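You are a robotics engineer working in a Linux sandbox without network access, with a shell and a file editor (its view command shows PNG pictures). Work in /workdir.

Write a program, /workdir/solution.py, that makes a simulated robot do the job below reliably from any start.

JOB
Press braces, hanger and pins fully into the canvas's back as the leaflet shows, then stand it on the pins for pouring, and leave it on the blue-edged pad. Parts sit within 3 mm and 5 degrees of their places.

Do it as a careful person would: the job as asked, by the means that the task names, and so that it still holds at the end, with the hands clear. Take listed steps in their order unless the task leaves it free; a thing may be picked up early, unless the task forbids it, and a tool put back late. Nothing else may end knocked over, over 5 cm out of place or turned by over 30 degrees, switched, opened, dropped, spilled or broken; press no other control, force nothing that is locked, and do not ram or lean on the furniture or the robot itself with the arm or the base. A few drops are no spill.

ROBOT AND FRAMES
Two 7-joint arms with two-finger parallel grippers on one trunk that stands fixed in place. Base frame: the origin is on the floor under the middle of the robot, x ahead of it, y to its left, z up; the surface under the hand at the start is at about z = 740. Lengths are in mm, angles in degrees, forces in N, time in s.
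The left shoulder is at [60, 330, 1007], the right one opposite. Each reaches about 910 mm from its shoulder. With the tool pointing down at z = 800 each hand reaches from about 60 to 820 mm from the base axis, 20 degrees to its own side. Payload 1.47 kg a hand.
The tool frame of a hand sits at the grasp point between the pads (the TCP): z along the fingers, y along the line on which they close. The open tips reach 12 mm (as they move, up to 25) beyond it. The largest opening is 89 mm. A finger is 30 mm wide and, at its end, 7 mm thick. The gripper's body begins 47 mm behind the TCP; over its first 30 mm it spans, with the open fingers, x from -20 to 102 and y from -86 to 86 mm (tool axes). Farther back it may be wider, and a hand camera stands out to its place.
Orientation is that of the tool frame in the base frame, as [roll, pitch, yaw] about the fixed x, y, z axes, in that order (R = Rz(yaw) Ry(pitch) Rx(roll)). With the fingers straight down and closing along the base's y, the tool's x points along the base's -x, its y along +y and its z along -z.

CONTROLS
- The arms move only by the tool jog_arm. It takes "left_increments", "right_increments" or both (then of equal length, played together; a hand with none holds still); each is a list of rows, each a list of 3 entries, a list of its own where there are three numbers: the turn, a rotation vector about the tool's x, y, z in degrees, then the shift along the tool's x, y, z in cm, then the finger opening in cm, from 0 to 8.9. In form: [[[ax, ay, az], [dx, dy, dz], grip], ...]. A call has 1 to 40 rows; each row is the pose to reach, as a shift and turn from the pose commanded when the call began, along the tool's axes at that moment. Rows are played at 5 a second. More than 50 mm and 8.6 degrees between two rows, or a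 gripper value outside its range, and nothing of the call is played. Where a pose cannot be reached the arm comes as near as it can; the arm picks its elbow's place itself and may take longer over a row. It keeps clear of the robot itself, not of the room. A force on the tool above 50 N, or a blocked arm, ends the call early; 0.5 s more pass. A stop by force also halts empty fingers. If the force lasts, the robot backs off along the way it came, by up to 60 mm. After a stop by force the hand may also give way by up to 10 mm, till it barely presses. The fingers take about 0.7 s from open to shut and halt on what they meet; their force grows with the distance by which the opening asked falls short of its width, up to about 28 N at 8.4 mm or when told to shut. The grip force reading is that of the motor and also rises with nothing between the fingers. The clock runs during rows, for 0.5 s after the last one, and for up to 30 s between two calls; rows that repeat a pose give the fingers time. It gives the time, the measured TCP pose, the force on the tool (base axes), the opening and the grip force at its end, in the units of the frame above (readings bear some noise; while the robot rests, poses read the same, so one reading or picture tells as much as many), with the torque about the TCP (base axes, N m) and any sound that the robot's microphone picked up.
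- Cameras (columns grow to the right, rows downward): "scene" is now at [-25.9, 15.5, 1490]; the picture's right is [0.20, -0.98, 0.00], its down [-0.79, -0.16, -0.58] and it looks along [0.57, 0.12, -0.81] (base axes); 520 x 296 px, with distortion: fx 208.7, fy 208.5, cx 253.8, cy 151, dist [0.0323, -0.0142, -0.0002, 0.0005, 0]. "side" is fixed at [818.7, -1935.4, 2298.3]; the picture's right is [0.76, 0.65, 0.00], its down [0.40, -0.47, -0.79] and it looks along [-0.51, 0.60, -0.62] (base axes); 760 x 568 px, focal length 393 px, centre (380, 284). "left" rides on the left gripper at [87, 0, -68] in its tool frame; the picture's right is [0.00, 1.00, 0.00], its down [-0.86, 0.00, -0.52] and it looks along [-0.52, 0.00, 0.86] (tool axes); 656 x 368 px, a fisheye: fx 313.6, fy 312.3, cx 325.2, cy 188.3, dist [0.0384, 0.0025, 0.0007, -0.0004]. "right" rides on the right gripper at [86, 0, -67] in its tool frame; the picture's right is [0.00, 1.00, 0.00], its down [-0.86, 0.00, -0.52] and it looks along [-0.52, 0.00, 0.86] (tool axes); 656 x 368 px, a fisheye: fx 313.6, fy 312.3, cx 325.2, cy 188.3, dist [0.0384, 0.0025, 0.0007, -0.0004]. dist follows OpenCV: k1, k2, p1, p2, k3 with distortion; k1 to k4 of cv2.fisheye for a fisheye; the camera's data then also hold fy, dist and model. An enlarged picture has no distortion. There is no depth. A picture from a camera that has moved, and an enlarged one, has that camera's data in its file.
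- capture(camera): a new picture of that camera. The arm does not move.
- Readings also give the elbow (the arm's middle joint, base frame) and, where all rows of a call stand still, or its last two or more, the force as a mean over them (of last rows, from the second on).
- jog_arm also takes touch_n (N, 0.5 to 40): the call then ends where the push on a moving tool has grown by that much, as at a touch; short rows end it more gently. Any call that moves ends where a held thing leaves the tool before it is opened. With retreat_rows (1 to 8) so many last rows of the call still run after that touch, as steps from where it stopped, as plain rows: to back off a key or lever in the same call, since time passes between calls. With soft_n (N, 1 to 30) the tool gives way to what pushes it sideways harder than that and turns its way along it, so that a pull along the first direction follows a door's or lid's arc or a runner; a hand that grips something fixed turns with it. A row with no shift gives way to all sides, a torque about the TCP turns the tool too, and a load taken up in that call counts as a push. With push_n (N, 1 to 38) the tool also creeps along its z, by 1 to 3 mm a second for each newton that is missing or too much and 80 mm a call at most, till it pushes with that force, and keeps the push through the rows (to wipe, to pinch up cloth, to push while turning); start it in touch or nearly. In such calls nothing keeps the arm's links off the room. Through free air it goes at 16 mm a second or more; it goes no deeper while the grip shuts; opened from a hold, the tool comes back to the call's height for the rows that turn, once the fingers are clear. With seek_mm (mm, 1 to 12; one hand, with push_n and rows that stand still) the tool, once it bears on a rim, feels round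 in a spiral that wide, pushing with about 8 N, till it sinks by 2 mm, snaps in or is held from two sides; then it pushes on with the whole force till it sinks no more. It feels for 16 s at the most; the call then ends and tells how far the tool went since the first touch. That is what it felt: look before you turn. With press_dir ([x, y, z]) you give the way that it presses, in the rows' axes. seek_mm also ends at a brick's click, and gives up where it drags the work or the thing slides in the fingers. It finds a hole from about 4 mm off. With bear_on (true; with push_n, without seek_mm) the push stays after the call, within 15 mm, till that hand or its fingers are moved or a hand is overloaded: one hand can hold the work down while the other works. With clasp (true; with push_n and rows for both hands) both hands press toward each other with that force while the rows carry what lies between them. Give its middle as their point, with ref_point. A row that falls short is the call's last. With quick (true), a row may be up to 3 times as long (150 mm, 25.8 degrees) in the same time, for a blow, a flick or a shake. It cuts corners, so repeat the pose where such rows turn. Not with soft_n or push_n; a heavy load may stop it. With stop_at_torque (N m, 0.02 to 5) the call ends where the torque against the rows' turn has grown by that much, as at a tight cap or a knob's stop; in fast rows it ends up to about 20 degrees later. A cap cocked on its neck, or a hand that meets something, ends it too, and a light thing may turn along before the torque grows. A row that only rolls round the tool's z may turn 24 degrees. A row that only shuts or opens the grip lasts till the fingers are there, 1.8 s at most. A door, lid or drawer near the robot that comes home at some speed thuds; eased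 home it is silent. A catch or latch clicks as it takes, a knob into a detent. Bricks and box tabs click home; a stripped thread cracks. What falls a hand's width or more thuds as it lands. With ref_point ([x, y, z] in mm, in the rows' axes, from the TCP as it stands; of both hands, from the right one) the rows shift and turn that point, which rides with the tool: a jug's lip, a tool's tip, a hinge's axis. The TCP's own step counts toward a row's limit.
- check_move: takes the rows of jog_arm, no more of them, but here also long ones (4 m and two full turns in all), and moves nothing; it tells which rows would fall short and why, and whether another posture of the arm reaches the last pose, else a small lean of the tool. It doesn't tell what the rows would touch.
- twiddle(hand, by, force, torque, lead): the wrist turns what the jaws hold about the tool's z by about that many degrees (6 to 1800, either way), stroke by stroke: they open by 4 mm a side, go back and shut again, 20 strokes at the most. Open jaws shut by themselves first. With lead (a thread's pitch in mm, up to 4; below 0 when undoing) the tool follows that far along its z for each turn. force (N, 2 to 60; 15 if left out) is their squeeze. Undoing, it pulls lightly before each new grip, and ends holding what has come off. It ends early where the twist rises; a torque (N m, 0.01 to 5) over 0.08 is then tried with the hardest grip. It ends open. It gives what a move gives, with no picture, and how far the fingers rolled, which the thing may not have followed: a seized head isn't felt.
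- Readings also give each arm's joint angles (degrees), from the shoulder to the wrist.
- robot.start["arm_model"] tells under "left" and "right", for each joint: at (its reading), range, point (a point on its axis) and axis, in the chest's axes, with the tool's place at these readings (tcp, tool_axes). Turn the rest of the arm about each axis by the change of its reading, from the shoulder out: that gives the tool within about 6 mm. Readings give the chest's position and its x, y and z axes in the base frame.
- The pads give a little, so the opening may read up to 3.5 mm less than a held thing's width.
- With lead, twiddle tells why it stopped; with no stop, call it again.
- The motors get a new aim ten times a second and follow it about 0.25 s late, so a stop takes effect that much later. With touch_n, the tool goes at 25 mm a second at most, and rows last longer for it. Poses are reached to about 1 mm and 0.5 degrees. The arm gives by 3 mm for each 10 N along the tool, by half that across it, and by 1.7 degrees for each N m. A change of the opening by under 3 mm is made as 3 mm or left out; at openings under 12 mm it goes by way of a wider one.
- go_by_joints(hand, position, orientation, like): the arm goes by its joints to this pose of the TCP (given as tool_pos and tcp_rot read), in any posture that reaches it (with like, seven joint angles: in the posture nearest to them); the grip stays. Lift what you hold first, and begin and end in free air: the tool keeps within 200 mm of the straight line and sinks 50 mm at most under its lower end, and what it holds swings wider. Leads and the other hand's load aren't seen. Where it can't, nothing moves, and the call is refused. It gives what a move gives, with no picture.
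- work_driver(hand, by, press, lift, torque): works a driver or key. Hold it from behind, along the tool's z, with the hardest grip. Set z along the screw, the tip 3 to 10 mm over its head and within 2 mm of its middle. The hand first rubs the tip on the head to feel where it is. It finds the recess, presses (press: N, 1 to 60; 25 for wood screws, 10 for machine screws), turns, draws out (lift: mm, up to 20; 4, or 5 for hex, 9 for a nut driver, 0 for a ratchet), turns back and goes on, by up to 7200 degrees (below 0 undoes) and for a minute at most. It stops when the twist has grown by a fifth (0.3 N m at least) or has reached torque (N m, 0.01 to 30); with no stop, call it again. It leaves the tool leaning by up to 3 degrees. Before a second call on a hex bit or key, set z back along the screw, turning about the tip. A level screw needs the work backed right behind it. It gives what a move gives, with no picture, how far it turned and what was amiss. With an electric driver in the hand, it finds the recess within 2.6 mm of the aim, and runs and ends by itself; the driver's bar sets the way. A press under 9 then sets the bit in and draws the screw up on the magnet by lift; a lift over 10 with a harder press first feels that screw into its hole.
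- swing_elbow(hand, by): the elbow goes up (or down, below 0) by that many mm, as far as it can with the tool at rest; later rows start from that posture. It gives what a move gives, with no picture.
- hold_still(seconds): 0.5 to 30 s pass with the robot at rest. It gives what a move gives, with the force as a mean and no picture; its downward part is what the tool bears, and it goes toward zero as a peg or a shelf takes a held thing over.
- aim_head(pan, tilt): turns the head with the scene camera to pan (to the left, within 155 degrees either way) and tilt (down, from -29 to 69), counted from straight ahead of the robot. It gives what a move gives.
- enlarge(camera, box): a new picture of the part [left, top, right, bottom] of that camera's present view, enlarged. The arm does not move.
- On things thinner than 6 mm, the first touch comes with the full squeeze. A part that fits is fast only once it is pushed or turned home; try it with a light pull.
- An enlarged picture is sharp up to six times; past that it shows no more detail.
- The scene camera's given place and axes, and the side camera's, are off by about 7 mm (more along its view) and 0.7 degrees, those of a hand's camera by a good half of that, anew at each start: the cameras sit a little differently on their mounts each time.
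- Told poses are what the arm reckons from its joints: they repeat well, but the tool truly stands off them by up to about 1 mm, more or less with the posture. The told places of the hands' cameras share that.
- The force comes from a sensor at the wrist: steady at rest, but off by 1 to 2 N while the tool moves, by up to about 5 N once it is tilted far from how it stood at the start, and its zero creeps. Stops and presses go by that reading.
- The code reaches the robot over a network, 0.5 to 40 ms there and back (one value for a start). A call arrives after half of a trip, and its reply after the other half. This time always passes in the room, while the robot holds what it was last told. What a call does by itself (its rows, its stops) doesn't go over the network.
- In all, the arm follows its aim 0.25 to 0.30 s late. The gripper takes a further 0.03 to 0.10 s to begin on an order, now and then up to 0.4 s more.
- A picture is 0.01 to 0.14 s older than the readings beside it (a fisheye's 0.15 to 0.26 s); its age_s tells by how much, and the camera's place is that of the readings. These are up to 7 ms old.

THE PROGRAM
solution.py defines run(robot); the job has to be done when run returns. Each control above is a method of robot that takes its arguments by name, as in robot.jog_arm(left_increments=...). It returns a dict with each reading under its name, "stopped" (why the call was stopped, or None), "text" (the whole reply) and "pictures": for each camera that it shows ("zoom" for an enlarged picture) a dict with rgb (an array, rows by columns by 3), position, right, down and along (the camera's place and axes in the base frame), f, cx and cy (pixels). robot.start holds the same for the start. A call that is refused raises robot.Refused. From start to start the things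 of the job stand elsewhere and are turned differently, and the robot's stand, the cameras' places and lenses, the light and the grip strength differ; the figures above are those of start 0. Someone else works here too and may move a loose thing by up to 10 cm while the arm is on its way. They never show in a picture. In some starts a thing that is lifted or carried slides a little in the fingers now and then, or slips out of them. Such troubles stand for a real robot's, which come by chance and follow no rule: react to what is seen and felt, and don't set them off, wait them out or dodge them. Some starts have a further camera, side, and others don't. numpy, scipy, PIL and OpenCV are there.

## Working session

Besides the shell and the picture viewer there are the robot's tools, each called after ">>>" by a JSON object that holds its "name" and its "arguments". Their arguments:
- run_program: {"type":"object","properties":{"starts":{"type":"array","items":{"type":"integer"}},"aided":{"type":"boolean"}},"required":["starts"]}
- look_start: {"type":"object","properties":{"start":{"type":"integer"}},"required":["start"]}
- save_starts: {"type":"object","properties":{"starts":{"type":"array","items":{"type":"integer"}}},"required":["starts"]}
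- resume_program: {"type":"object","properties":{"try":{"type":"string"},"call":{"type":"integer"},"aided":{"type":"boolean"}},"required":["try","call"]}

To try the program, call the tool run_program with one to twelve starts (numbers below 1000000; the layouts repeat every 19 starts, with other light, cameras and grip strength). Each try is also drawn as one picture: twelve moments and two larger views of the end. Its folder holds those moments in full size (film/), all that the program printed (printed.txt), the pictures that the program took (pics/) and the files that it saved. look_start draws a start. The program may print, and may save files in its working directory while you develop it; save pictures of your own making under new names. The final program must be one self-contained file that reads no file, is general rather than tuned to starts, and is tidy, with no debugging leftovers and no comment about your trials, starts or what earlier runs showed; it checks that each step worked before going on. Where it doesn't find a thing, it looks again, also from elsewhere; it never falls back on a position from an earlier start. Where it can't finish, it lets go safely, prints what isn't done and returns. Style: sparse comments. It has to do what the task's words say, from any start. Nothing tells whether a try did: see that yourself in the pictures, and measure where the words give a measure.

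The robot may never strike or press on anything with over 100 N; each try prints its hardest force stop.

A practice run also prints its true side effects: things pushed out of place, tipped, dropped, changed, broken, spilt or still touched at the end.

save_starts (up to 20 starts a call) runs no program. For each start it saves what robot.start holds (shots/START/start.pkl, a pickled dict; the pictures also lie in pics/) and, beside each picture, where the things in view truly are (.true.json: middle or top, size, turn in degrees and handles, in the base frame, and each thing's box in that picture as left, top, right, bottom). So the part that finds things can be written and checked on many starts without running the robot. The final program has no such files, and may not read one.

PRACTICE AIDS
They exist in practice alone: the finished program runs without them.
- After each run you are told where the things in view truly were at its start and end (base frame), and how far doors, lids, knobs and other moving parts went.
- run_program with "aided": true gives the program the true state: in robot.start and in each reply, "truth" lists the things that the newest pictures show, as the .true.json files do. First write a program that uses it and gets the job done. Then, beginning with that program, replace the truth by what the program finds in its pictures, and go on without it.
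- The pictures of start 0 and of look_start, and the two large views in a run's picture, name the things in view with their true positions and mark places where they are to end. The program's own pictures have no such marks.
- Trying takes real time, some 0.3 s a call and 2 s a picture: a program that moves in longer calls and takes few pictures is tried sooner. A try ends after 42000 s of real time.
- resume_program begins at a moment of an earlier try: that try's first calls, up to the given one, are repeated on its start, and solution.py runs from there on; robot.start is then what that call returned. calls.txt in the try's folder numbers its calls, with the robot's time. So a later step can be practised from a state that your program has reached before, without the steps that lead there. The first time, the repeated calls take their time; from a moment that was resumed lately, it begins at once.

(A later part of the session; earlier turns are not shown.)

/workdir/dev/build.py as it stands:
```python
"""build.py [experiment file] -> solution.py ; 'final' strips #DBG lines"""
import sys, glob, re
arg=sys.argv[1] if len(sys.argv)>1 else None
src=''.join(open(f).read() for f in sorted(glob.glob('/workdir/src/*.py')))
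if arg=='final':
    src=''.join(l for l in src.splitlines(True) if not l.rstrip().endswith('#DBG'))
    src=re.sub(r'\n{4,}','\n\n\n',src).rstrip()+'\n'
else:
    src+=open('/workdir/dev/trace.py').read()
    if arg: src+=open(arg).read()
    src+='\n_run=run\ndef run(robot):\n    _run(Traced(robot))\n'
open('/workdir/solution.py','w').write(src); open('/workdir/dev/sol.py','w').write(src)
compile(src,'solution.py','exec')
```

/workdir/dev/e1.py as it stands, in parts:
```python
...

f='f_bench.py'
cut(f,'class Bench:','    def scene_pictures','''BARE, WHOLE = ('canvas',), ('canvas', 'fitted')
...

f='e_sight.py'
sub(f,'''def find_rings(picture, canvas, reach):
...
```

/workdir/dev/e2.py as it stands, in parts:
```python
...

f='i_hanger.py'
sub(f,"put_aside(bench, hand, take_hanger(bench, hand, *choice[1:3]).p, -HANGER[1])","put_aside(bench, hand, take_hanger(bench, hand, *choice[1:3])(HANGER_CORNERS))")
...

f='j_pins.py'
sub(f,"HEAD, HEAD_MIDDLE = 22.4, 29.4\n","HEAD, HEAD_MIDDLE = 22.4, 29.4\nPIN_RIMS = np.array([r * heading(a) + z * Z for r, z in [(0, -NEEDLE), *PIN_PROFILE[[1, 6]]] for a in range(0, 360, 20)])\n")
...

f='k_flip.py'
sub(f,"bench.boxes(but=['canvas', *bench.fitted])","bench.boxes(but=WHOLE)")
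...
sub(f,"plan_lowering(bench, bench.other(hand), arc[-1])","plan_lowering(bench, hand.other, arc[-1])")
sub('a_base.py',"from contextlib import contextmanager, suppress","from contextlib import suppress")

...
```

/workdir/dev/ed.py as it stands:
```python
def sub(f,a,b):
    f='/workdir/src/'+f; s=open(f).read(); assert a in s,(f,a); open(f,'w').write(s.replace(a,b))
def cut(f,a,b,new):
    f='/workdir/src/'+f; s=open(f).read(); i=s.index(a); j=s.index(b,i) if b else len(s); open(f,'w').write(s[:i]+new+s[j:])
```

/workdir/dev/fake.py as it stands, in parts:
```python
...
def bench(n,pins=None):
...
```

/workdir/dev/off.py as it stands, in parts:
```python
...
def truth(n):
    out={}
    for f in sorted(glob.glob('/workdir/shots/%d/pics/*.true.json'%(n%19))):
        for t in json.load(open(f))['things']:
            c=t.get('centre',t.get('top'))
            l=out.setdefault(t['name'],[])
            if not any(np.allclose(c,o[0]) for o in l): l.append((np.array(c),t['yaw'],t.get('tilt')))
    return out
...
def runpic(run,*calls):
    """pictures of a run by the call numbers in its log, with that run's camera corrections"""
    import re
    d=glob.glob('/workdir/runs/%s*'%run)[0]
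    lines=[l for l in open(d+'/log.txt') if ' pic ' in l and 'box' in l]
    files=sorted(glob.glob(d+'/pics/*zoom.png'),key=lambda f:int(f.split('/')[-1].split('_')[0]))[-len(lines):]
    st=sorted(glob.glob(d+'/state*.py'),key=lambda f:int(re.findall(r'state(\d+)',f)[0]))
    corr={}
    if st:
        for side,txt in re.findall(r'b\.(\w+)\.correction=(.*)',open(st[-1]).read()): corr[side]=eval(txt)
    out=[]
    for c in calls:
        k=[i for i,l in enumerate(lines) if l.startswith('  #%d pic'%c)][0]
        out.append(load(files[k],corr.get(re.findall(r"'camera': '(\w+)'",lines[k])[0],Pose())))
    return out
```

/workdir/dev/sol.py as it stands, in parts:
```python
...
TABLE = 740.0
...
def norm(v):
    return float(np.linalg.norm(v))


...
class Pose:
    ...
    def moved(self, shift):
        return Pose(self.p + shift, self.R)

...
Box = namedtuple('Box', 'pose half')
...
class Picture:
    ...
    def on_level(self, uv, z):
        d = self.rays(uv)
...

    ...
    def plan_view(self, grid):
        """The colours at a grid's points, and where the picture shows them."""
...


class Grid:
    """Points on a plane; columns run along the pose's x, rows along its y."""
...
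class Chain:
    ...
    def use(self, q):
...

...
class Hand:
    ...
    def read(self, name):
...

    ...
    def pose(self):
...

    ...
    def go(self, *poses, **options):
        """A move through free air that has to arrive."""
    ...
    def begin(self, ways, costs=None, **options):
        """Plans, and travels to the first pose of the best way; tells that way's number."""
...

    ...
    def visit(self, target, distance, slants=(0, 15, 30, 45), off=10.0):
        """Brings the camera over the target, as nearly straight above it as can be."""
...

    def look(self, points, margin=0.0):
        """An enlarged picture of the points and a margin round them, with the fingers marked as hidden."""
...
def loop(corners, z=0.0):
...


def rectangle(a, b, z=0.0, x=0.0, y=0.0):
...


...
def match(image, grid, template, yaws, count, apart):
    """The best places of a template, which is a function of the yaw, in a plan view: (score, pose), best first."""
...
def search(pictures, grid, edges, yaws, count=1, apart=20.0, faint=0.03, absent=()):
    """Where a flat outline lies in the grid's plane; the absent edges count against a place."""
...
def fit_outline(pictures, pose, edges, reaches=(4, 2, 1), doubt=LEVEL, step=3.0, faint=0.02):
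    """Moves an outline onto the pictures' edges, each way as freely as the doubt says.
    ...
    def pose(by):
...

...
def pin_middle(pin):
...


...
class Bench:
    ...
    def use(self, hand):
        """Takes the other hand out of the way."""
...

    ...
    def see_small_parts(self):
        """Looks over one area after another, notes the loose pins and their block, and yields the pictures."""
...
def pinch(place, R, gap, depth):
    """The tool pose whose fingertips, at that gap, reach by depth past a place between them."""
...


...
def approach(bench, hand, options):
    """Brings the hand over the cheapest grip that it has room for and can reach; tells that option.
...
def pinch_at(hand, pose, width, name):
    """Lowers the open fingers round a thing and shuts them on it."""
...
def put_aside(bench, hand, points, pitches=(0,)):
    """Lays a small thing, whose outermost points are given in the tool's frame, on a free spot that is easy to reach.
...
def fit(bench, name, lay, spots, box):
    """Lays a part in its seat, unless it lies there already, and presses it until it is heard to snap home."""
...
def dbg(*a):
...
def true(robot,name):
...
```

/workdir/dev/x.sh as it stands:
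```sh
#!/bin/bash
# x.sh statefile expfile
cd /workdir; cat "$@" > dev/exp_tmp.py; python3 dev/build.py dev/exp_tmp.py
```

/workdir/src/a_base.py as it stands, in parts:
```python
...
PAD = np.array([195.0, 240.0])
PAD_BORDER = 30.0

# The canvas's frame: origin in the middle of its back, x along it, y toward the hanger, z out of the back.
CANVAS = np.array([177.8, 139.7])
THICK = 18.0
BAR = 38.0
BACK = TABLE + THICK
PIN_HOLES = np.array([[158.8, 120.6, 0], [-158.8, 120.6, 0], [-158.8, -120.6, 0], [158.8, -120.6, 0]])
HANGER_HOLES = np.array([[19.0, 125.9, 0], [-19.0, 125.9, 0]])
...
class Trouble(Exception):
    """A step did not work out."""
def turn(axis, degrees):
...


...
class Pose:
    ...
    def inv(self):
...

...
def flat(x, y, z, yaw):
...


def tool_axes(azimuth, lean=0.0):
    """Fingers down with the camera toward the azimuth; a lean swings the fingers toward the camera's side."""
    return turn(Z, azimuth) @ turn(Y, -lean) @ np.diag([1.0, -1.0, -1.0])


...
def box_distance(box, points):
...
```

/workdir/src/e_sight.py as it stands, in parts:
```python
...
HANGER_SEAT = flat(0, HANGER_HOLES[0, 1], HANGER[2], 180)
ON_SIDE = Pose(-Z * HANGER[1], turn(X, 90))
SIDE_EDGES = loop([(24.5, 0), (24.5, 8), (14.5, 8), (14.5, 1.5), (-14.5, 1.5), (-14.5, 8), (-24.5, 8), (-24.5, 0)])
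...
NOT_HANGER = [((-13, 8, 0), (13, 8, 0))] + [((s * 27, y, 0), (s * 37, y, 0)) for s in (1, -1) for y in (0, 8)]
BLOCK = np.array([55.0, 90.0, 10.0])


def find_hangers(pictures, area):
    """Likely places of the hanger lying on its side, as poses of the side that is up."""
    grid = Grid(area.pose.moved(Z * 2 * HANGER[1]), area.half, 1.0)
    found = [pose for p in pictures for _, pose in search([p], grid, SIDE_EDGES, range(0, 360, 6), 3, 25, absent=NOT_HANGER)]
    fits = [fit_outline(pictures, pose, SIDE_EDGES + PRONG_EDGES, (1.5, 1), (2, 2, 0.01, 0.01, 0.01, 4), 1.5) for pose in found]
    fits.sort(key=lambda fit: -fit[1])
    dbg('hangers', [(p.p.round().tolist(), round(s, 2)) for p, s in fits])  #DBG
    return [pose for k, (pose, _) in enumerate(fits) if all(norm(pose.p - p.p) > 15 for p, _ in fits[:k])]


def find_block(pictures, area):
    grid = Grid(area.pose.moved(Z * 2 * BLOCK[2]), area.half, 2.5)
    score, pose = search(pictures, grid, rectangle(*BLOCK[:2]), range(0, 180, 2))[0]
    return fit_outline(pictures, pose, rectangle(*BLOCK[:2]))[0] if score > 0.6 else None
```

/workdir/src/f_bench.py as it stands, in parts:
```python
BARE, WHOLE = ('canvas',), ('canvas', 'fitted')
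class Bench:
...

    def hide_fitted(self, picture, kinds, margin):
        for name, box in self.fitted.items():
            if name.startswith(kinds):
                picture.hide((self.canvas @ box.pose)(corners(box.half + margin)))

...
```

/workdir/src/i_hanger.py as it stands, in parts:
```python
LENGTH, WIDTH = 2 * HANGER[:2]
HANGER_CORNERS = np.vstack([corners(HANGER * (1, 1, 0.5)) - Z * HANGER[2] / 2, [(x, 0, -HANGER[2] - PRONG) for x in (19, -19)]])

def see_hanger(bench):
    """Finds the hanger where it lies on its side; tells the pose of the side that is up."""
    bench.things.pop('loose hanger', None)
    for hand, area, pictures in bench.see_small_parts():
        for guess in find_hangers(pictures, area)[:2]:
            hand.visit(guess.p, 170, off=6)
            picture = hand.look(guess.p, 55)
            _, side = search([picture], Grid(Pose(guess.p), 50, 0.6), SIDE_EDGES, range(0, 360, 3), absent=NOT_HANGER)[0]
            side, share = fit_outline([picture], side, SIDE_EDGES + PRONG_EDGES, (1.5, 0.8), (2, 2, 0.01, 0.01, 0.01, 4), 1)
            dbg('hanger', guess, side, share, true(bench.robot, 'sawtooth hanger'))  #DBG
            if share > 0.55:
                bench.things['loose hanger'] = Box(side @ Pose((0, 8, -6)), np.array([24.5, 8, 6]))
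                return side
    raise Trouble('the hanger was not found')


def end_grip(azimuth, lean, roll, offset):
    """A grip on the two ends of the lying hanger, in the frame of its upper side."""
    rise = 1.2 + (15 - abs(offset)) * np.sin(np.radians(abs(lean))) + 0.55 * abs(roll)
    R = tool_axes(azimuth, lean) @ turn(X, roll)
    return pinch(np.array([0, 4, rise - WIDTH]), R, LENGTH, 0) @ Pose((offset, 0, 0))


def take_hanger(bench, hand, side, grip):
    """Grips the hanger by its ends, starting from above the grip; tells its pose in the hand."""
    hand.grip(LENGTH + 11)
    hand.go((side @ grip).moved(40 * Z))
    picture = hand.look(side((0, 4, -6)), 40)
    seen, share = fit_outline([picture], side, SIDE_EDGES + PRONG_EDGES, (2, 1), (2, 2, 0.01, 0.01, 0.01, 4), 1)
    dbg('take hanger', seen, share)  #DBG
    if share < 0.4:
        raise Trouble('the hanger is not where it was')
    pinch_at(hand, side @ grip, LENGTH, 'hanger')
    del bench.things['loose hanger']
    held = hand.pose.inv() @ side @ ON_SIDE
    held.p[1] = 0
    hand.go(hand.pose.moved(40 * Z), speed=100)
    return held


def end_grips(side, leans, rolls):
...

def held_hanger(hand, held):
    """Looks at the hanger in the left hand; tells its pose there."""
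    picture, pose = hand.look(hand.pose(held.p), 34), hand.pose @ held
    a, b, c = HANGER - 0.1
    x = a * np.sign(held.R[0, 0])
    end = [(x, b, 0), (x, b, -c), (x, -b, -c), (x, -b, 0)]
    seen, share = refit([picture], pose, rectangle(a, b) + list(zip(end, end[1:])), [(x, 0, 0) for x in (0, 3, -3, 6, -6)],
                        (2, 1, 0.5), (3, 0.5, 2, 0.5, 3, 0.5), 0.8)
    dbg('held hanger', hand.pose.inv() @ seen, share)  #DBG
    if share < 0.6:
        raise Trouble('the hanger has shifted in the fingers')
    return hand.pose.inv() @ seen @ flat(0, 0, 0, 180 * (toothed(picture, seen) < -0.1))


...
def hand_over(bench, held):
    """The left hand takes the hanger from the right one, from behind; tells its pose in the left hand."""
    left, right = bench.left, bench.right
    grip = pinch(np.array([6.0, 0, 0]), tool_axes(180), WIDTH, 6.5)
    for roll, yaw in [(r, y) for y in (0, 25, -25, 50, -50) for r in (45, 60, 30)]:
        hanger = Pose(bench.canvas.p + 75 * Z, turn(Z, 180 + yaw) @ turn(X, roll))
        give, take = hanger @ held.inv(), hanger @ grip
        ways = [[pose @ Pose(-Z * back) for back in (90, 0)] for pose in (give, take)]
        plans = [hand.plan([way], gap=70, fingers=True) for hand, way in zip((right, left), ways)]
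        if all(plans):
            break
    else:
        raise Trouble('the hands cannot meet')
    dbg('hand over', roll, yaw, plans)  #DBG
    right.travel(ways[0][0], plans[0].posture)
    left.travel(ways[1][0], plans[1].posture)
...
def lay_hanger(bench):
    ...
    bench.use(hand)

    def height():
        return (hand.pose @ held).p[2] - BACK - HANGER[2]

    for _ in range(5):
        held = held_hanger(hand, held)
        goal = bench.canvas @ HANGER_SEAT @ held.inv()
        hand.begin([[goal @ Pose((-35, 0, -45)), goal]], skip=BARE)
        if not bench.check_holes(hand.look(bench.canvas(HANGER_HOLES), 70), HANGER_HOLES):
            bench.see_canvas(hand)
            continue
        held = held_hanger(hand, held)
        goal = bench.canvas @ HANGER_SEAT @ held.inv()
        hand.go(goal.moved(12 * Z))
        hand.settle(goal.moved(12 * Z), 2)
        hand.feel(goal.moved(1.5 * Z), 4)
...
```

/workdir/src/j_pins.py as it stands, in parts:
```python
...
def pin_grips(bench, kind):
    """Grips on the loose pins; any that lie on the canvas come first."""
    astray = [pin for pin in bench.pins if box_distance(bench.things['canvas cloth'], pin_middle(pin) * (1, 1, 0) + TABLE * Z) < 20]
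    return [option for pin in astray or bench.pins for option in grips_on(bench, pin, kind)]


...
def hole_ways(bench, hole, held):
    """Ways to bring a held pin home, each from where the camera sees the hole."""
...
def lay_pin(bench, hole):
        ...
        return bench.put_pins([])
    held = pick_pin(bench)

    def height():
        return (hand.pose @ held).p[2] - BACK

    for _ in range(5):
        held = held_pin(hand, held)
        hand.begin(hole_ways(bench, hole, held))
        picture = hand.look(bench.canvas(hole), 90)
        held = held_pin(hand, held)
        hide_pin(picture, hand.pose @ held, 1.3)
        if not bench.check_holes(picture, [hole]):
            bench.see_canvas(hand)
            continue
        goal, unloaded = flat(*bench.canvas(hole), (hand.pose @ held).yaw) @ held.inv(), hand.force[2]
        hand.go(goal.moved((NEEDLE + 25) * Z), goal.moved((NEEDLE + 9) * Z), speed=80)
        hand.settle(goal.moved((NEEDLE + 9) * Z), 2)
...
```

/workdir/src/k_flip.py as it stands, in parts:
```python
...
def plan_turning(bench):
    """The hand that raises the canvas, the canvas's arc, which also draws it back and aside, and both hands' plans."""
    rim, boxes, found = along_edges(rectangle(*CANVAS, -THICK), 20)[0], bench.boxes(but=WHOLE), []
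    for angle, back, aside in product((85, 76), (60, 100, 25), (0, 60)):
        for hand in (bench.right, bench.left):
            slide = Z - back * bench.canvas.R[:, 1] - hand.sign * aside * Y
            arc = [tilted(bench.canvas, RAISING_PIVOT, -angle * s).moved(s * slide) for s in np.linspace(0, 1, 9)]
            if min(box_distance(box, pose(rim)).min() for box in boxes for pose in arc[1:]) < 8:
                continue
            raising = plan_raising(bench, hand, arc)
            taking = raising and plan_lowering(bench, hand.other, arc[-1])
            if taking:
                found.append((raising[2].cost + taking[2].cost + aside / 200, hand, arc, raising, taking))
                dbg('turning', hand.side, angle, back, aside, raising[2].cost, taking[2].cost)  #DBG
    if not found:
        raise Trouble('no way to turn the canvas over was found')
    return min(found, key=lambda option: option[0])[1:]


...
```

```bash
cd /workdir; cat > /tmp/e.py <<'E'
from ed import *
sub('../dev/off.py',"d=glob.glob('/workdir/runs/%s*'%run)[0]","d=(glob.glob('/workdir/runs/%s'%run) or glob.glob('/workdir/runs/%s*'%run))[0]")
E
cat dev/ed.py; cd dev; ./py /tmp/e.py; cd ..; cat > /tmp/t.py <<'E'
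from off import *
import re
def brassiness(rgb):
    r,g,b=np.moveaxis(rgb,-1,0); return (g-b)/(r+20)
def find_brass(pictures, area):
    grid = Grid(area.pose.moved(10*Z), area.half, 1.5)
    best = np.max([brassiness(rgb) * shown for rgb, shown in (p.plan_view(grid) for p in pictures)], 0).astype(np.float32)
    return match(best, grid, lambda yaw: np.full((3,3),1/9), [0], 4, 60)
for d in sorted(glob.glob('/workdir/runs/03[23]_start*')):
    run=d.split('/')[-1]
    L=open(d+'/log.txt').read().split('\n')
    pics=[]; n=0
    for l in L:
        m=re.match(r'  #(\d+) pic',l)
        if m: pics.append(int(m[1]))
        if l.startswith('hangers '):
            n+=1
            if n>(1 if run!='033_start9' else 6): continue
            ps=runpic(run,*pics[-3:])
            c=ps[2].on_level(np.array(ps[2].rgb.shape[1::-1])/2,TABLE)
            T=truth(int(run.split('start')[1]))['sawtooth hanger'][0][0]
            f=find_brass(ps,Box(Pose(c),(290,240)))
            print(run,pics[-1],[(round(float(s),2),int(norm((p.p-T)[:2]))) for s,p in f])
E
dev/py /tmp/t.py
```

```text
def sub(f,a,b):
    f='/workdir/src/'+f; s=open(f).read(); assert a in s,(f,a); open(f,'w').write(s.replace(a,b))
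def cut(f,a,b,new):
    f='/workdir/src/'+f; s=open(f).read(); i=s.index(a); j=s.index(b,i) if b else len(s); open(f,'w').write(s[:i]+new+s[j:])
032_start0 93 [(0.47, 21), (0.29, 383), (0.29, 207), (0.29, 164)]
032_start1 100 [(0.47, 19), (0.3, 140), (0.29, 197), (0.28, 171)]
032_start2 89 [(0.49, 19), (0.31, 198), (0.31, 207), (0.31, 240)]
032_start4 96 [(0.47, 18), (0.3, 330), (0.29, 379), (0.29, 306)]
033_start10 102 [(0.46, 19), (0.29, 372), (0.29, 230), (0.28, 149)]
033_start11 95 [(0.48, 20), (0.31, 430), (0.31, 371), (0.31, 338)]
033_start12 98 [(0.47, 19), (0.31, 278), (0.3, 189), (0.3, 306)]
033_start13 95 [(0.48, 21), (0.33, 91), (0.32, 134), (0.32, 181)]
033_start14 97 [(0.48, 22), (0.29, 270), (0.29, 216), (0.29, 211)]
033_start15 99 [(0.5, 20), (0.31, 286), (0.31, 258), (0.3, 232)]
033_start5 99 [(0.49, 18), (0.31, 343), (0.31, 318), (0.31, 131)]
033_start6 101 [(0.45, 18), (0.3, 65), (0.3, 150), (0.3, 130)]
033_start7 95 [(0.45, 17), (0.29, 210), (0.29, 306), (0.28, 152)]
033_start8 97 [(0.49, 18), (0.3, 138), (0.3, 200), (0.3, 140)]
033_start9 93 [(0.48, 18), (0.32, 233), (0.32, 375), (0.31, 439)]
033_start9 241 [(0.48, 20), (0.33, 233), (0.32, 383), (0.32, 172)]
033_start9 289 [(0.47, 74), (0.32, 233), (0.32, 387), (0.31, 214)]
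033_start9 311 [(0.36, 583), (0.35, 303), (0.35, 344), (0.35, 605)]
033_start9 331 [(0.47, 85), (0.33, 233), (0.32, 387), (0.31, 172)]
033_start9 356 [(0.35, 305), (0.34, 582), (0.34, 346), (0.34, 664)]
```

```bash
cd /workdir; cat > /tmp/e.py <<'E'
from ed import *
cut('e_sight.py','ON_SIDE = Pose','BLOCK = np','''
# The ways in which the hanger lies, each in a frame on the ground under its middle.
Lie = namedtuple('Lie', 'hanger height sides edges')
ON_SIDE = Lie(Pose((0, -4, 6), turn(X, 90)), 12, (-4, 12),
              loop([(24.5, -4), (24.5, 4), (14.5, 4), (14.5, -2.5), (-14.5, -2.5), (-14.5, 4), (-24.5, 4), (-24.5, -4)], 12) +
              [((x + side, 5.5, 6), (x + side, 10.5, 6)) for x in (19, -19) for side in (1.25, -1.25)])
ON_BACK = Lie(Pose(R=turn(X, 180)), 8, (-6, 6),
              rectangle(5, 6, 8, 19.5) + rectangle(5, 6, 8, -19.5) + [((-13, y, 1.5), (13, y, 1.5)) for y in (6, -6)])
''')
cut('e_sight.py','def find_hangers','def find_block','''def brassiness(picture, grid):
    rgb, shown = picture.plan_view(grid)
    return shown * (rgb[..., 1] - rgb[..., 2]) / (rgb[..., 0] + 20)


def find_brass(pictures, area):
    grid = Grid(area.pose.moved(10 * Z), area.half, 1.5)
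    brass = np.max([brassiness(picture, grid) for picture in pictures], 0)
    return [pose.p for score, pose in match(brass, grid, lambda _: np.full((3, 3), 1 / 9), [0], 3, 60) if score > 0.35]


def brass_at(picture, ground):
    return np.percentile(brassiness(picture, Grid(ground @ Pose(6 * Z), (28, 12), 1)), 96) > 0.37


def find_hanger(pictures, place):
    """The way in which the hanger lies near a place, and that way's frame; None if it is not there."""
    fits = []
    for lie, level in product((ON_SIDE, ON_BACK), (TABLE + 1, BACK)):
        grid = Grid(flat(*place[:2], level + lie.height, 0), 55, 0.7)
        for (_, top), tilt in product(search(pictures, grid, lie.edges, range(0, 360, 3), 2, 8), (0.01, 10)):
            ground, share = fit_outline(pictures, top.moved(-lie.height * Z), lie.edges, (3, 1.5, 0.8), (2, 2, 3, tilt, tilt, 4), 1)
            if share > 0.35 and any(brass_at(picture, ground) for picture in pictures):
                fits.append((share - tilt / 100, lie, ground))
    dbg('hanger fits', [(round(s, 2), lie.height, g) for s, lie, g in sorted(fits, key=lambda f: -f[0])[:5]])  #DBG
    return max(fits, key=lambda fit: fit[0])[1:] if fits else None


''')
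sub('e_sight.py',"\nBLOCK = np.array([55.0, 90.0, 10.0])\n","\n")
sub('a_base.py',"PAD_BORDER = 30.0\n","PAD_BORDER = 30.0\nBLOCK = np.array([55.0, 90.0, 10.0])\n")
cut('i_hanger.py','def see_hanger','def held_hanger','''def see_hanger(bench):
    """Finds the loose hanger; tells the way in which it lies, and that way's frame."""
    bench.things.pop('loose hanger', None)
    for hand, area, pictures in bench.see_small_parts():
        for place in find_brass(pictures, area):
            close = []
            for slants in ((0, 15, 30), (30, 45, 15)):
                hand.visit(place, 170, slants, off=6)
                close.append(hand.look(place, 62))
            found = find_hanger(close, place)
            dbg('hanger', place, found and found[1], true(bench.robot, 'sawtooth hanger'))  #DBG
            if found:
                lie, ground = found
                if ground.p[2] < TABLE + 2:
                    ground.p[2] = TABLE
                bench.things['loose hanger'] = Box(ground @ Pose((0, np.mean(lie.sides), 6)), np.array([24.5, 8, 6]))
                return lie, ground
    raise Trouble('the hanger was not found')


def end_grips(ground, leans, rolls):
    options = []
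    for azimuth, lean, roll, offset in product((90, -90), leans, rolls, (0, 8, -8)):
        rise = 1.2 + (15 - abs(offset)) * np.sin(np.radians(abs(lean))) + 0.55 * abs(roll)
        grip = pinch(rise * Z, tool_axes(azimuth, lean) @ turn(X, roll), LENGTH, 0) @ Pose((offset, 0, 0))
        options.append(('loose hanger', ground, grip, LENGTH, abs(offset) / 8 + abs(lean) / 10 + abs(roll) / 2))
    return options


def cross_grips(lie, ground):
    width = np.ptp(lie.sides)
    return [('loose hanger', ground, pinch(np.array([x, np.mean(lie.sides), 1.2]), tool_axes(azimuth), width, 0), width, 4)
            for azimuth in (0, 180) for x in (9, -9, 19, -19, 29, -29)]


def take_hanger(bench, hand, lie, ground, grip, width):
    """Grips the hanger, starting from above the grip; tells its pose in the hand."""
    hand.grip(width + 11)
    hand.go((ground @ grip).moved(40 * Z))
    picture = hand.look(ground(6 * Z), 40)
    seen, share = fit_outline([picture], ground, lie.edges, (2, 1), (2, 2, 0.01, 0.01, 0.01, 4), 1)
    dbg('take hanger', seen, share)  #DBG
    if share < 0.3:
        raise Trouble('the hanger is not where it was')
    pinch_at(hand, ground @ grip, width, 'hanger')
    del bench.things['loose hanger']
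    held = hand.pose.inv() @ ground @ lie.hanger
    held.p[1] = 0
    hand.go(hand.pose.moved(40 * Z), speed=100)
    return held


def pick_hanger(bench):
    """Takes the hanger by its ends in the upright right hand, after laying it elsewhere if need be; tells its pose there."""
    for _ in range(4):
        lie, ground = see_hanger(bench)
        choice = ground.R[2, 2] > 0.999 and approach(bench, bench.use(bench.right), end_grips(ground, [0], [0]))
        if choice:
            return take_hanger(bench, bench.right, lie, *choice[1:])
        grips = end_grips(ground, (0, 12, -12, 25, -25, 38, -38), (0, 6, -6)) + cross_grips(lie, ground)
        for hand in (bench.right, bench.left):
            choice = approach(bench, bench.use(hand), grips)
            if choice:
                put_aside(bench, hand, take_hanger(bench, hand, lie, *choice[1:])(HANGER_CORNERS))
                break
    raise Trouble('the hanger could not be picked up')


''')
sub('i_hanger.py','''    for roll, yaw in [(r, y) for y in (0, 25, -25, 50, -50) for r in (45, 60, 30)]:
        hanger = Pose(bench.canvas.p + 75 * Z, turn(Z, 180 + yaw) @ turn(X, roll))
        give, take = hanger @ held.inv(), hanger @ grip
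''','''    head_on = held.R[2, 2] > 0.5
    if head_on and held.R[0, 1] < 0:
        held = held @ flat(0, 0, 0, 180)
    for yaw, roll in product((0, 25, -25, 50, -50), (90, 80, 100) if head_on else (45, 60, 30)):
        hanger = Pose(bench.canvas.p + (140 if head_on else 75) * Z, turn(Z, 180 + yaw) @ turn(X, roll))
        give, take = hanger @ held.inv(), hanger @ grip
''')
E
cd dev; ./py /tmp/e.py; cd ..; grep -n "ON_SIDE\|SIDE_EDGES\|NOT_HANGER\|PRONG_EDGES\|absent" src/*.py | cut -c1-150; python3 dev/build.py; cat > /tmp/t.py <<'E'
from off import *
import re
for run,c,pl in (('033_start9',293,(346.7,-337.6)),('033_start9',247,(355,-420)),('033_start9',316,(732,17)),('033_start9',298,(646,-142))):
    ps=runpic(run,c); t=time.time()
    f=find_hanger(ps,np.array([*pl,750])); print(run,c,f and f[1],time.time()-t)
E
dev/py /tmp/t.py; ls runs/033_start9/state*; grep -n "STATE\|TROUBLE" runs/033_start9/log.txt | head -12
```

```text
src/d_outline.py:55:def search(pictures, grid, edges, yaws, count=1, apart=20.0, faint=0.03, absent=()):
src/d_outline.py:56:    """Where a flat outline lies in the grid's plane; the absent edges count against a place."""
src/d_outline.py:57:    points, directions = along_edges(list(edges) + list(absent), grid.step / 2)
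src/e_sight.py:120:    found = search([picture], grid, brace_edges(brace), yaws, 4, 12, absent=beyond)
src/e_sight.py:140:ON_SIDE = Lie(Pose((0, -4, 6), turn(X, 90)), 12, (-4, 12),
src/e_sight.py:165:    for lie, level in product((ON_SIDE, ON_BACK), (TABLE + 1, BACK)):
hanger fits [(0.81, 8, <[ 340.6 -344.3  739.8] [ -0.    0.  145.9]>), (0.71, 8, <[ 340.7 -344.3  739.9] [ -1.1   1.4 146.1]>), (0.63, 8, <[ 348.5 -349.7  739.7] [  0.    0.  144.5]>), (0.59, 8, <[ 342.  -343.8  755. ] [ -0.   -0.  145.5]>), (0.52, 8, <[ 348.6 -349.8  739.8] [  0.3   1.3 144.6]>)]
033_start9 293 <[ 340.6 -344.3  739.8] [ -0.    0.  145.9]> 2.2305328845977783
hanger fits [(0.86, 12, <[ 340.  -422.9  740.4] [-0.  -0.  -1.7]>), (0.77, 12, <[ 340.3 -423.4  740.5] [-2.1 -2.6 -1.7]>), (0.6, 12, <[ 338.9 -422.7  756.4] [-0.  -0.  -1.8]>), (0.53, 12, <[ 349.7 -423.1  741.5] [-0.   0.  -1.3]>), (0.51, 12, <[ 339.  -423.5  756.4] [-3.9 -0.5 -1.8]>)]
033_start9 247 <[ 340.  -422.9  740.4] [-0.  -0.  -1.7]> 2.373823404312134
hanger fits []
033_start9 316 None 2.340060234069824
hanger fits []
033_start9 298 None 2.274716854095459
runs/033_start9/state111.py
runs/033_start9/state133.py
runs/033_start9/state178.py
runs/033_start9/state225.py
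runs/033_start9/state43.py
runs/033_start9/state81.py
runs/033_start9/state99.py
41:STATE 43 1 clock 50.10
77:STATE 81 2 clock 94.50
98:STATE 99 3 clock 122.20
113:STATE 111 4 clock 137.40
142:STATE 133 5 clock 168.20
192:STATE 178 6 clock 228.90
247:STATE 225 7 clock 292.80
288:TROUBLE fitting the hanger the hanger slipped in the fingers call 264
428:TROUBLE fitting the hanger the hanger could not be picked up call 402
566:TROUBLE fitting the hanger the hanger could not be picked up call 538
705:TROUBLE fitting the hanger the left hand cannot reach there call 679
841:TROUBLE fitting the hanger the hanger could not be picked up call 811
```

```bash
cd /workdir; grep -v scene_error runs/033_start9/state225.py | sed 's/return 7/return 9/; s/RESUMED=225/RESUMED=266/' > /tmp/st9.py; echo 'STEPS=STEPS[:10]' > /tmp/x10.py; dev/x.sh /tmp/st9.py /tmp/x10.py; sed -n 280,292p runs/033_start9/log.txt | cut -c1-220; cat dev/l.sh
```

```text
  #256 338s jog r [341.0, -424.1, 784.0] [179.8, 0.1, -91.6] F [0.3, 0.0, 0.1] g 60.00 q [1, -10, -21, 164, -8, 26, 79]   
  #257 338s jog r [340.4, -422.6, 783.7] [-179.7, 0.0, -91.6] F [0.1, 0.2, 0.4] g 60.00 q [0, -11, -21, 164, -9, 26, 79]   
  #258 340s jog r [341.3, -423.8, 764.2] [179.9, 0.1, -91.9] F [0.3, -0.1, 0.1] g 60.00 q [2, -5, -22, 164, -5, 21, 77] {'touch_n': 4}  
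  #259 345s jog r [341.6, -423.9, 764.5] [180.0, 0.0, -91.9] F [0.4, -0.2, 2.8] g 48.80 q [2, -5, -22, 164, -5, 21, 77]   
  #260 347s jog r [341.8, -424.6, 802.9] [179.9, 0.1, -91.9] F [0.4, 0.0, 0.0] g 48.80 q [0, -15, -20, 163, -10, 31, 80]   
hand over 45 0 [Plan(number=0, posture=array([-61.34,  56.18,  84.99, 130.69, -24.94,  30.12, -56.69]), cost=np.float64(1.1893079153327193)), Plan(number=0, posture=array([  8.1 ,   5.3 ,   5.37, 129.16,  59.96,  51.94, 
  #262 349s jog r [342.2, -424.4, 871.1] [180.0, 0.1, -91.9] F [0.2, -0.4, 0.3] g 48.50 q [0, -28, -19, 159, -11, 48, 82]   
  #263 350s go_ r [342.4, -424.1, 871.0] [180.0, 0.1, -91.9] F [0.3, 0.1, 0.0] g 0.00 q [0, -28, -19, 159, -11, 48, 82]  stopped (right hand): the held thing left the tool; the commanded pose is now the measured one hear
TROUBLE fitting the hanger the hanger slipped in the fingers call 264
  #265 353s jog r [342.3, -423.9, 921.3] [180.0, 0.1, -91.9] F [0.2, 0.0, -0.1] g 0.00 q [-1, -33, -17, 154, -10, 59, 82]   
  #266 355s go_ r [300.8, -499.5, 1006.5] [-179.7, -0.1, -34.8] F [0.3, -0.1, 0.0] g 0.00 q [-18, -38, -14, 142, -9, 75, 8]   
  #267 356s jog r [300.0, -499.6, 1006.8] [179.5, 0.1, -35.3] F [0.2, 0.0, 0.0] g 0.00 q [-18, -38, -14, 142, -9, 75, 9]   
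  #268 357s go_ l [462.7, 326.8, 1025.7] [-179.2, -14.4, -0.3] F [0.2, -0.1, -0.5] g 0.00 q [-2, -26, 3, 136, 1, 55, 0]   
#!/bin/bash
# l.sh run-folder : non-move log lines;  l.sh folder pattern : matching move lines
if [ -d /workdir/runs/$1 ]; then d=/workdir/runs/$1; else d=$(ls -d /workdir/runs/$1*); fi
for x in $d; do echo "== $x"; if [ -z "$2" ]; then grep -v '^  #' $x/log.txt | cut -c1-220; else grep -E "$2" $x/log.txt | sed 's/, .press_dir[^}]*//' | cut -c1-260; fi; done
```

>>> {"name": "resume_program", "arguments": {"try": "runs/033_start9", "call": 266, "aided": true}}

```text
start 9: the program ran to its end; ended at 481 s after 100 calls; force stops 0; side effects: none; picture: runs/042_start9/film.png
truly, at the start (base frame, mm): blue-edged pad top [505.0, 20.0, 740.0], turned -90.0 degrees; pouring canvas middle [497.0, 46.0, 749.0], turned 97.0 degrees; long brace middle [550.0, 371.0, 765.0], turned -13.0 degrees; short brace middle [538.0, 316.0, 765.0], turned -103.0 degrees; sawtooth hanger middle [340.0, -419.0, 746.0], turned -1.0 degrees; red push pin middle [590.0, -350.0, 750.0], turned -176.0 degrees; red push pin middle [628.0, -291.0, 750.0], turned -139.0 degrees; red push pin middle [369.0, -319.0, 750.0], turned 178.0 degrees; red push pin middle [421.0, -427.0, 750.0], turned -91.0 degrees; brace rest middle [544.0, 344.0, 750.0], turned -103.0 degrees; pin block middle [480.0, -295.0, 750.0], turned -90.0 degrees; leaflet middle [792.0, 77.0, 873.0], turned -90.0 degrees
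truly, at the end (base frame, mm): blue-edged pad top [505.0, 20.0, 740.0], turned -90.0 degrees; pouring canvas middle [502.0, 18.0, 749.0], turned 90.0 degrees; long brace middle [502.0, 18.0, 753.0], turned -90.0 degrees; short brace middle [502.0, 18.0, 753.0], turned -90.0 degrees; sawtooth hanger middle [376.0, 18.0, 758.0], turned 90.0 degrees; red push pin middle [590.0, -350.0, 750.0], turned -176.0 degrees; red push pin middle [628.0, -291.0, 750.0], turned -139.0 degrees; red push pin middle [369.0, -316.0, 750.0], turned 174.0 degrees; red push pin middle [421.0, -427.0, 750.0], turned -91.0 degrees; pin block middle [480.0, -295.0, 750.0], turned -90.0 degrees; brace rest middle [544.0, 344.0, 750.0], turned -103.0 degrees
The canvas stands on its pins on the pad.
```

```bash
cd /workdir; dev/l.sh 042 | cut -c1-260; dev/l.sh 042 "^  #3[0-3]" | cut -c1-150 | sed -n 1,30p
```

```text
== /workdir/runs/042_start9
pin [ 427.65 -424.83  747.86] 17.54 85.45 0.91
pin [ 627.45 -285.08  749.47] 115.17 85.96 0.91
pin [ 370.96 -310.03  749.73] 80.08 88.56 0.90
pin [ 593.22 -354.37  749.2 ] -70.35 86.63 0.92
hanger fits [(0.75, 8, <[ 340.8 -345.5  738. ] [  0.   -0.  145.8]>), (0.66, 8, <[ 340.7 -345.6  737.9] [  2.7  -0.4 145.9]>), (0.44, 12, <[ 335.3 -352.9  739.5] [  0.    0.  -34.5]>), (0.34, 12, <[ 335.5 -352.6  739.5] 
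hanger [ 331.02 -335.44  750.  ] <[ 340.8 -345.5  738. ] [  0.   -0.  145.8]> []
take hanger <[ 340.7 -344.9  740. ] [ -0.   -0.  145.6]> 0.83
hand over 90 0 [Plan(number=0, posture=array([  16.69,   29.96,  -20.08,  125.72,   93.89,   99.1 , -154.05]), cost=np.float64(1.7896393282818304)), Plan(number=0, posture=array([-26.6 ,  30.04,  22.14, 126.24,  78.75,  
teeth [0.4161532439413775, 0.009294556735466102]
teeth [0.31771627364919663, 0.017804602844449104]
offered <[501.6  17.2 898.3] [ 90.   -0.2 179.6]> <[501.6  16.8 897.2] [ 90.   -0.4 179.6]> 0.87 [{'centre': [499.0, 9.0, 898.0], 'yaw': 0.0, 'tilt': 90}]
held hanger <[ 3.2 -0.1 18.4] [-180.    -0.7  179.9]> 0.81
teeth [0.5872080371546358, 0.022923180353769338]
check canvas <[501.6  17.6 758. ] [ 0. -0. 90.]> 0.90 [0.89 0.91]
holes [array([-0.2 , -0.11, -0.  ]), array([-0.23, -0.03, -0.  ])]
held hanger <[ 2.8 -0.1 18.5] [180.    0.1 179.9]> 0.92
teeth [0.49000465265492477, 0.021842405638748584]
lay 0.84 [-0.1 -0.4 -0.2]
pushed 0.63 [ 0.2 -0.8  3. ] 2.44
check canvas <[501.5  17.5 758. ] [ 0.  -0.  90.1]> 0.75 [0.72 0.78]
press left 0 hanger [  0.  125.9   8. ] 1.33
    12 [ 0.1  0.4 11.4] [ 0.04 -0.21  0.93] 0
    20 [-0.2  0.3 19.4] [-0.16 -0.01  0.53] 0
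    26 [ 1.1 -1.1 25.5] [ 0.04 -0.01 -0.27] 1
STATE 362 10 clock 476.70
== /workdir/runs/042_start9
  #300 398s jog r [342.0, -345.2, 802.8] [-179.9, 0.3, 56.0] F [0.4, 0.0, -0.1] g 59.70 q [8, -18, -13, 166, -8, 32, -53]   
  #302 pic {'camera': 'right', 'box': [237, 117, 415, 295]}
  #303 400s jog r [341.1, -345.5, 783.5] [-180.0, 0.2, 56.0] F [0.3, -0.3, 0.2] g 59.70 q [9, -13, -14, 167, -8, 26, -54]   
  #304 400s jog r [340.9, -345.6, 783.4] [-179.7, -0.2, 55.5] F [0.3, -0.2, 0.0] g 59.70 q [9, -13, -14, 167, -7, 26, -54]   
  #305 402s jog r [340.4, -345.8, 764.5] [179.6, 0.0, 56.0] F [0.1, -0.2, -0.1] g 59.70 q [10, -8, -14, 168, -6, 20, -54] {'touch_n': 4}  
  #306 406s jog r [340.4, -345.7, 764.6] [179.6, 0.0, 56.0] F [0.2, -0.2, 0.2] g 48.80 q [10, -8, -14, 168, -6, 20, -54]   
  #307 407s jog r [339.7, -345.4, 804.5] [179.6, 0.0, 56.0] F [0.1, -0.1, 0.0] g 48.80 q [8, -19, -13, 167, -8, 32, -53]   
  #308 408s jog r [340.3, -345.4, 869.6] [179.6, 0.0, 56.1] F [-0.2, -0.1, 0.0] g 48.80 q [8, -31, -12, 162, -8, 48, -53]   
  #309 410s go_ r [348.1, -205.5, 861.1] [-143.4, -32.5, 63.3] F [0.9, -0.3, 0.3] g 48.80 q [8, -1, -12, 144, 42, 72, -104]   
  #310 412s go_ r [499.8, -97.3, 897.6] [161.5, -90.0, 108.2] F [1.7, 0.3, 1.5] g 48.80 q [9, 29, -12, 126, 92, 96, -154]   
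  #311 413s jog r [499.7, -96.0, 897.6] [92.3, -89.6, 177.4] F [1.9, 0.1, 1.4] g 48.80 q [9, 29, -12, 126, 92, 95, -154]   
  #312 414s go_ l [406.8, 301.4, 923.8] [136.1, 13.2, 1.5] F [-0.3, -0.1, -0.5] g 0.00 q [-24, -3, 5, 134, 38, 80, -30]   
  #313 416s go_ l [495.1, 125.6, 897.7] [89.8, -0.1, -0.2] F [0.0, -0.2, -0.7] g 0.00 q [-22, 30, 17, 126, 80, 86, -64]   
  #314 417s jog l [494.3, 126.2, 898.9] [90.1, 0.2, 0.2] F [-0.9, -0.5, -0.7] g 0.00 q [-22, 29, 17, 126, 80, 86, -63]   
  #315 418s jog l [494.3, 126.0, 898.9] [90.1, 0.2, 0.2] F [-0.8, -0.5, -0.5] g 26.00 q [-22, 29, 17, 126, 80, 86, -63]   
  #316 419s jog r [501.3, -7.4, 897.9] [-14.9, -90.0, -75.9] F [2.0, 0.0, 1.3] g 48.80 q [15, 29, -5, 124, 102, 87, -154]   
  #317 420s jog l [496.3, 95.6, 898.0] [90.1, 0.2, -0.4] F [-0.4, -0.6, -0.7] g 26.00 q [-19, 30, 19, 126, 83, 83, -63]   
  #319 pic {'camera': 'left', 'box': [267, 111, 387, 232]}
  #320 422s jog l [495.4, 61.1, 898.1] [90.1, 0.2, -0.3] F [-0.6, -0.6, -0.6] g 26.00 q [-16, 30, 21, 126, 87, 80, -64]   
  #322 pic {'camera': 'left', 'box': [255, 131, 400, 276]}
  #323 424s jog l [496.1, 48.5, 896.5] [90.1, 0.2, -0.5] F [-0.3, 0.5, -0.7] g 26.00 q [-15, 31, 22, 125, 88, 79, -64]   
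  #324 425s jog l [496.6, 34.2, 897.6] [90.0, 0.2, -0.6] F [-0.1, -0.3, -1.1] g 26.00 q [-14, 31, 23, 125, 90, 77, -64] {'touch_n': 4}  
  #325 428s jog l [495.9, 35.1, 897.4] [89.7, 0.5, -0.6] F [-0.6, -0.6, -1.1] g 12.10 q [-14, 31, 23, 125, 90, 78, -64]   
  #326 429s jog r [500.8, -6.7, 897.3] [-14.1, -89.8, -76.6] F [1.8, 0.1, 1.5] g 62.70 q [15, 30, -5, 124, 102, 87, -154]   
  #327 431s jog r [498.7, -97.0, 897.7] [-23.3, -89.9, -67.5] F [2.0, 0.5, 1.6] g 62.70 q [8, 29, -10, 126, 92, 95, -154]   
  #328 433s go_ r [415.9, -271.2, 954.7] [-129.6, -26.3, 26.2] F [1.1, 0.1, 0.9] g 62.70 q [-11, -4, -8, 134, 47, 84, -79]   
  #329 435s go_ r [299.7, -500.4, 1007.4] [-180.0, 0.0, -35.2] F [0.3, -0.3, -0.1] g 62.70 q [-43, -37, 6, 142, 4, 74, -4]   
  #330 436s jog r [299.8, -499.9, 1007.1] [179.9, -0.1, -35.0] F [0.3, -0.4, 0.0] g 62.70 q [-43, -37, 6, 143, 4, 74, -4]   
  #332 pic {'camera': 'left', 'box': [242, 158, 411, 327]}
```

```bash
cd /workdir; cat > /tmp/e.py <<'E'
from ed import *
sub('i_hanger.py','''                lie, ground = found
                if ground.p[2] < TABLE + 2:
                    ground.p[2] = TABLE
''','''                lie, ground = found
                floor = TABLE + CLOTH * bench.over_canvas(ground.p)
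                if ground.p[2] < floor + 4 and lies_level(ground):
                    ground, _ = fit_outline(close, flat(*ground.p[:2], floor, ground.yaw), lie.edges, (1.5, 0.8), step=1)
''')
sub('i_hanger.py','choice = ground.R[2, 2] > 0.999 and','choice = lies_level(ground) and')
sub('a_base.py','''def tool_axes(''','''def lies_level(pose):
    return pose.R[2, 2] > 0.999


def tool_axes(''')
sub('a_base.py','BAR = 38.0\n','BAR = 38.0\nCLOTH = 4.0\n')
sub('f_bench.py','''    def hide_fitted(''','''    def over_canvas(self, point, margin=0.0):
        return bool((np.abs(self.canvas.inv()(point)[:2]) < CANVAS + margin).all())

    def exposure(self, point):
        """The cost of holding a thing near the table's edge, which runs just in front of the pad."""
        return max(0, -PAD[0] + 65 - self.pad.inv()(point)[0]) / 25

    def hide_fitted(''')
sub('j_pins.py',"if box_distance(bench.things['canvas cloth'], pin_middle(pin) * (1, 1, 0) + TABLE * Z) < 20]","if bench.over_canvas(pin_middle(pin), 20)]")
sub('j_pins.py',"        hand.begin(hole_ways(bench, hole, held))\n","        ways = hole_ways(bench, hole, held)\n        hand.begin(ways, [bench.exposure(way[0].p) for way in ways])\n")
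sub('i_hanger.py',"hand.begin([[goal @ Pose((-35, 0, -45)), goal]], skip=BARE)","hand.begin([[goal.moved(-30 * bench.canvas.R[:, 1]) @ Pose((-35, 0, -45)), goal]], skip=BARE)")
sub('k_flip.py',"product((85, 76), (60, 100, 25), (0, 60))","product((76, 83), (60, 100, 25), (0, 60))")
sub('k_flip.py',"taking[2].cost + aside / 200,","taking[2].cost + aside / 200 + angle / 10,")
E
cd dev; ./py /tmp/e.py; cd ..; python3 dev/build.py
```

```text
(no output)
```

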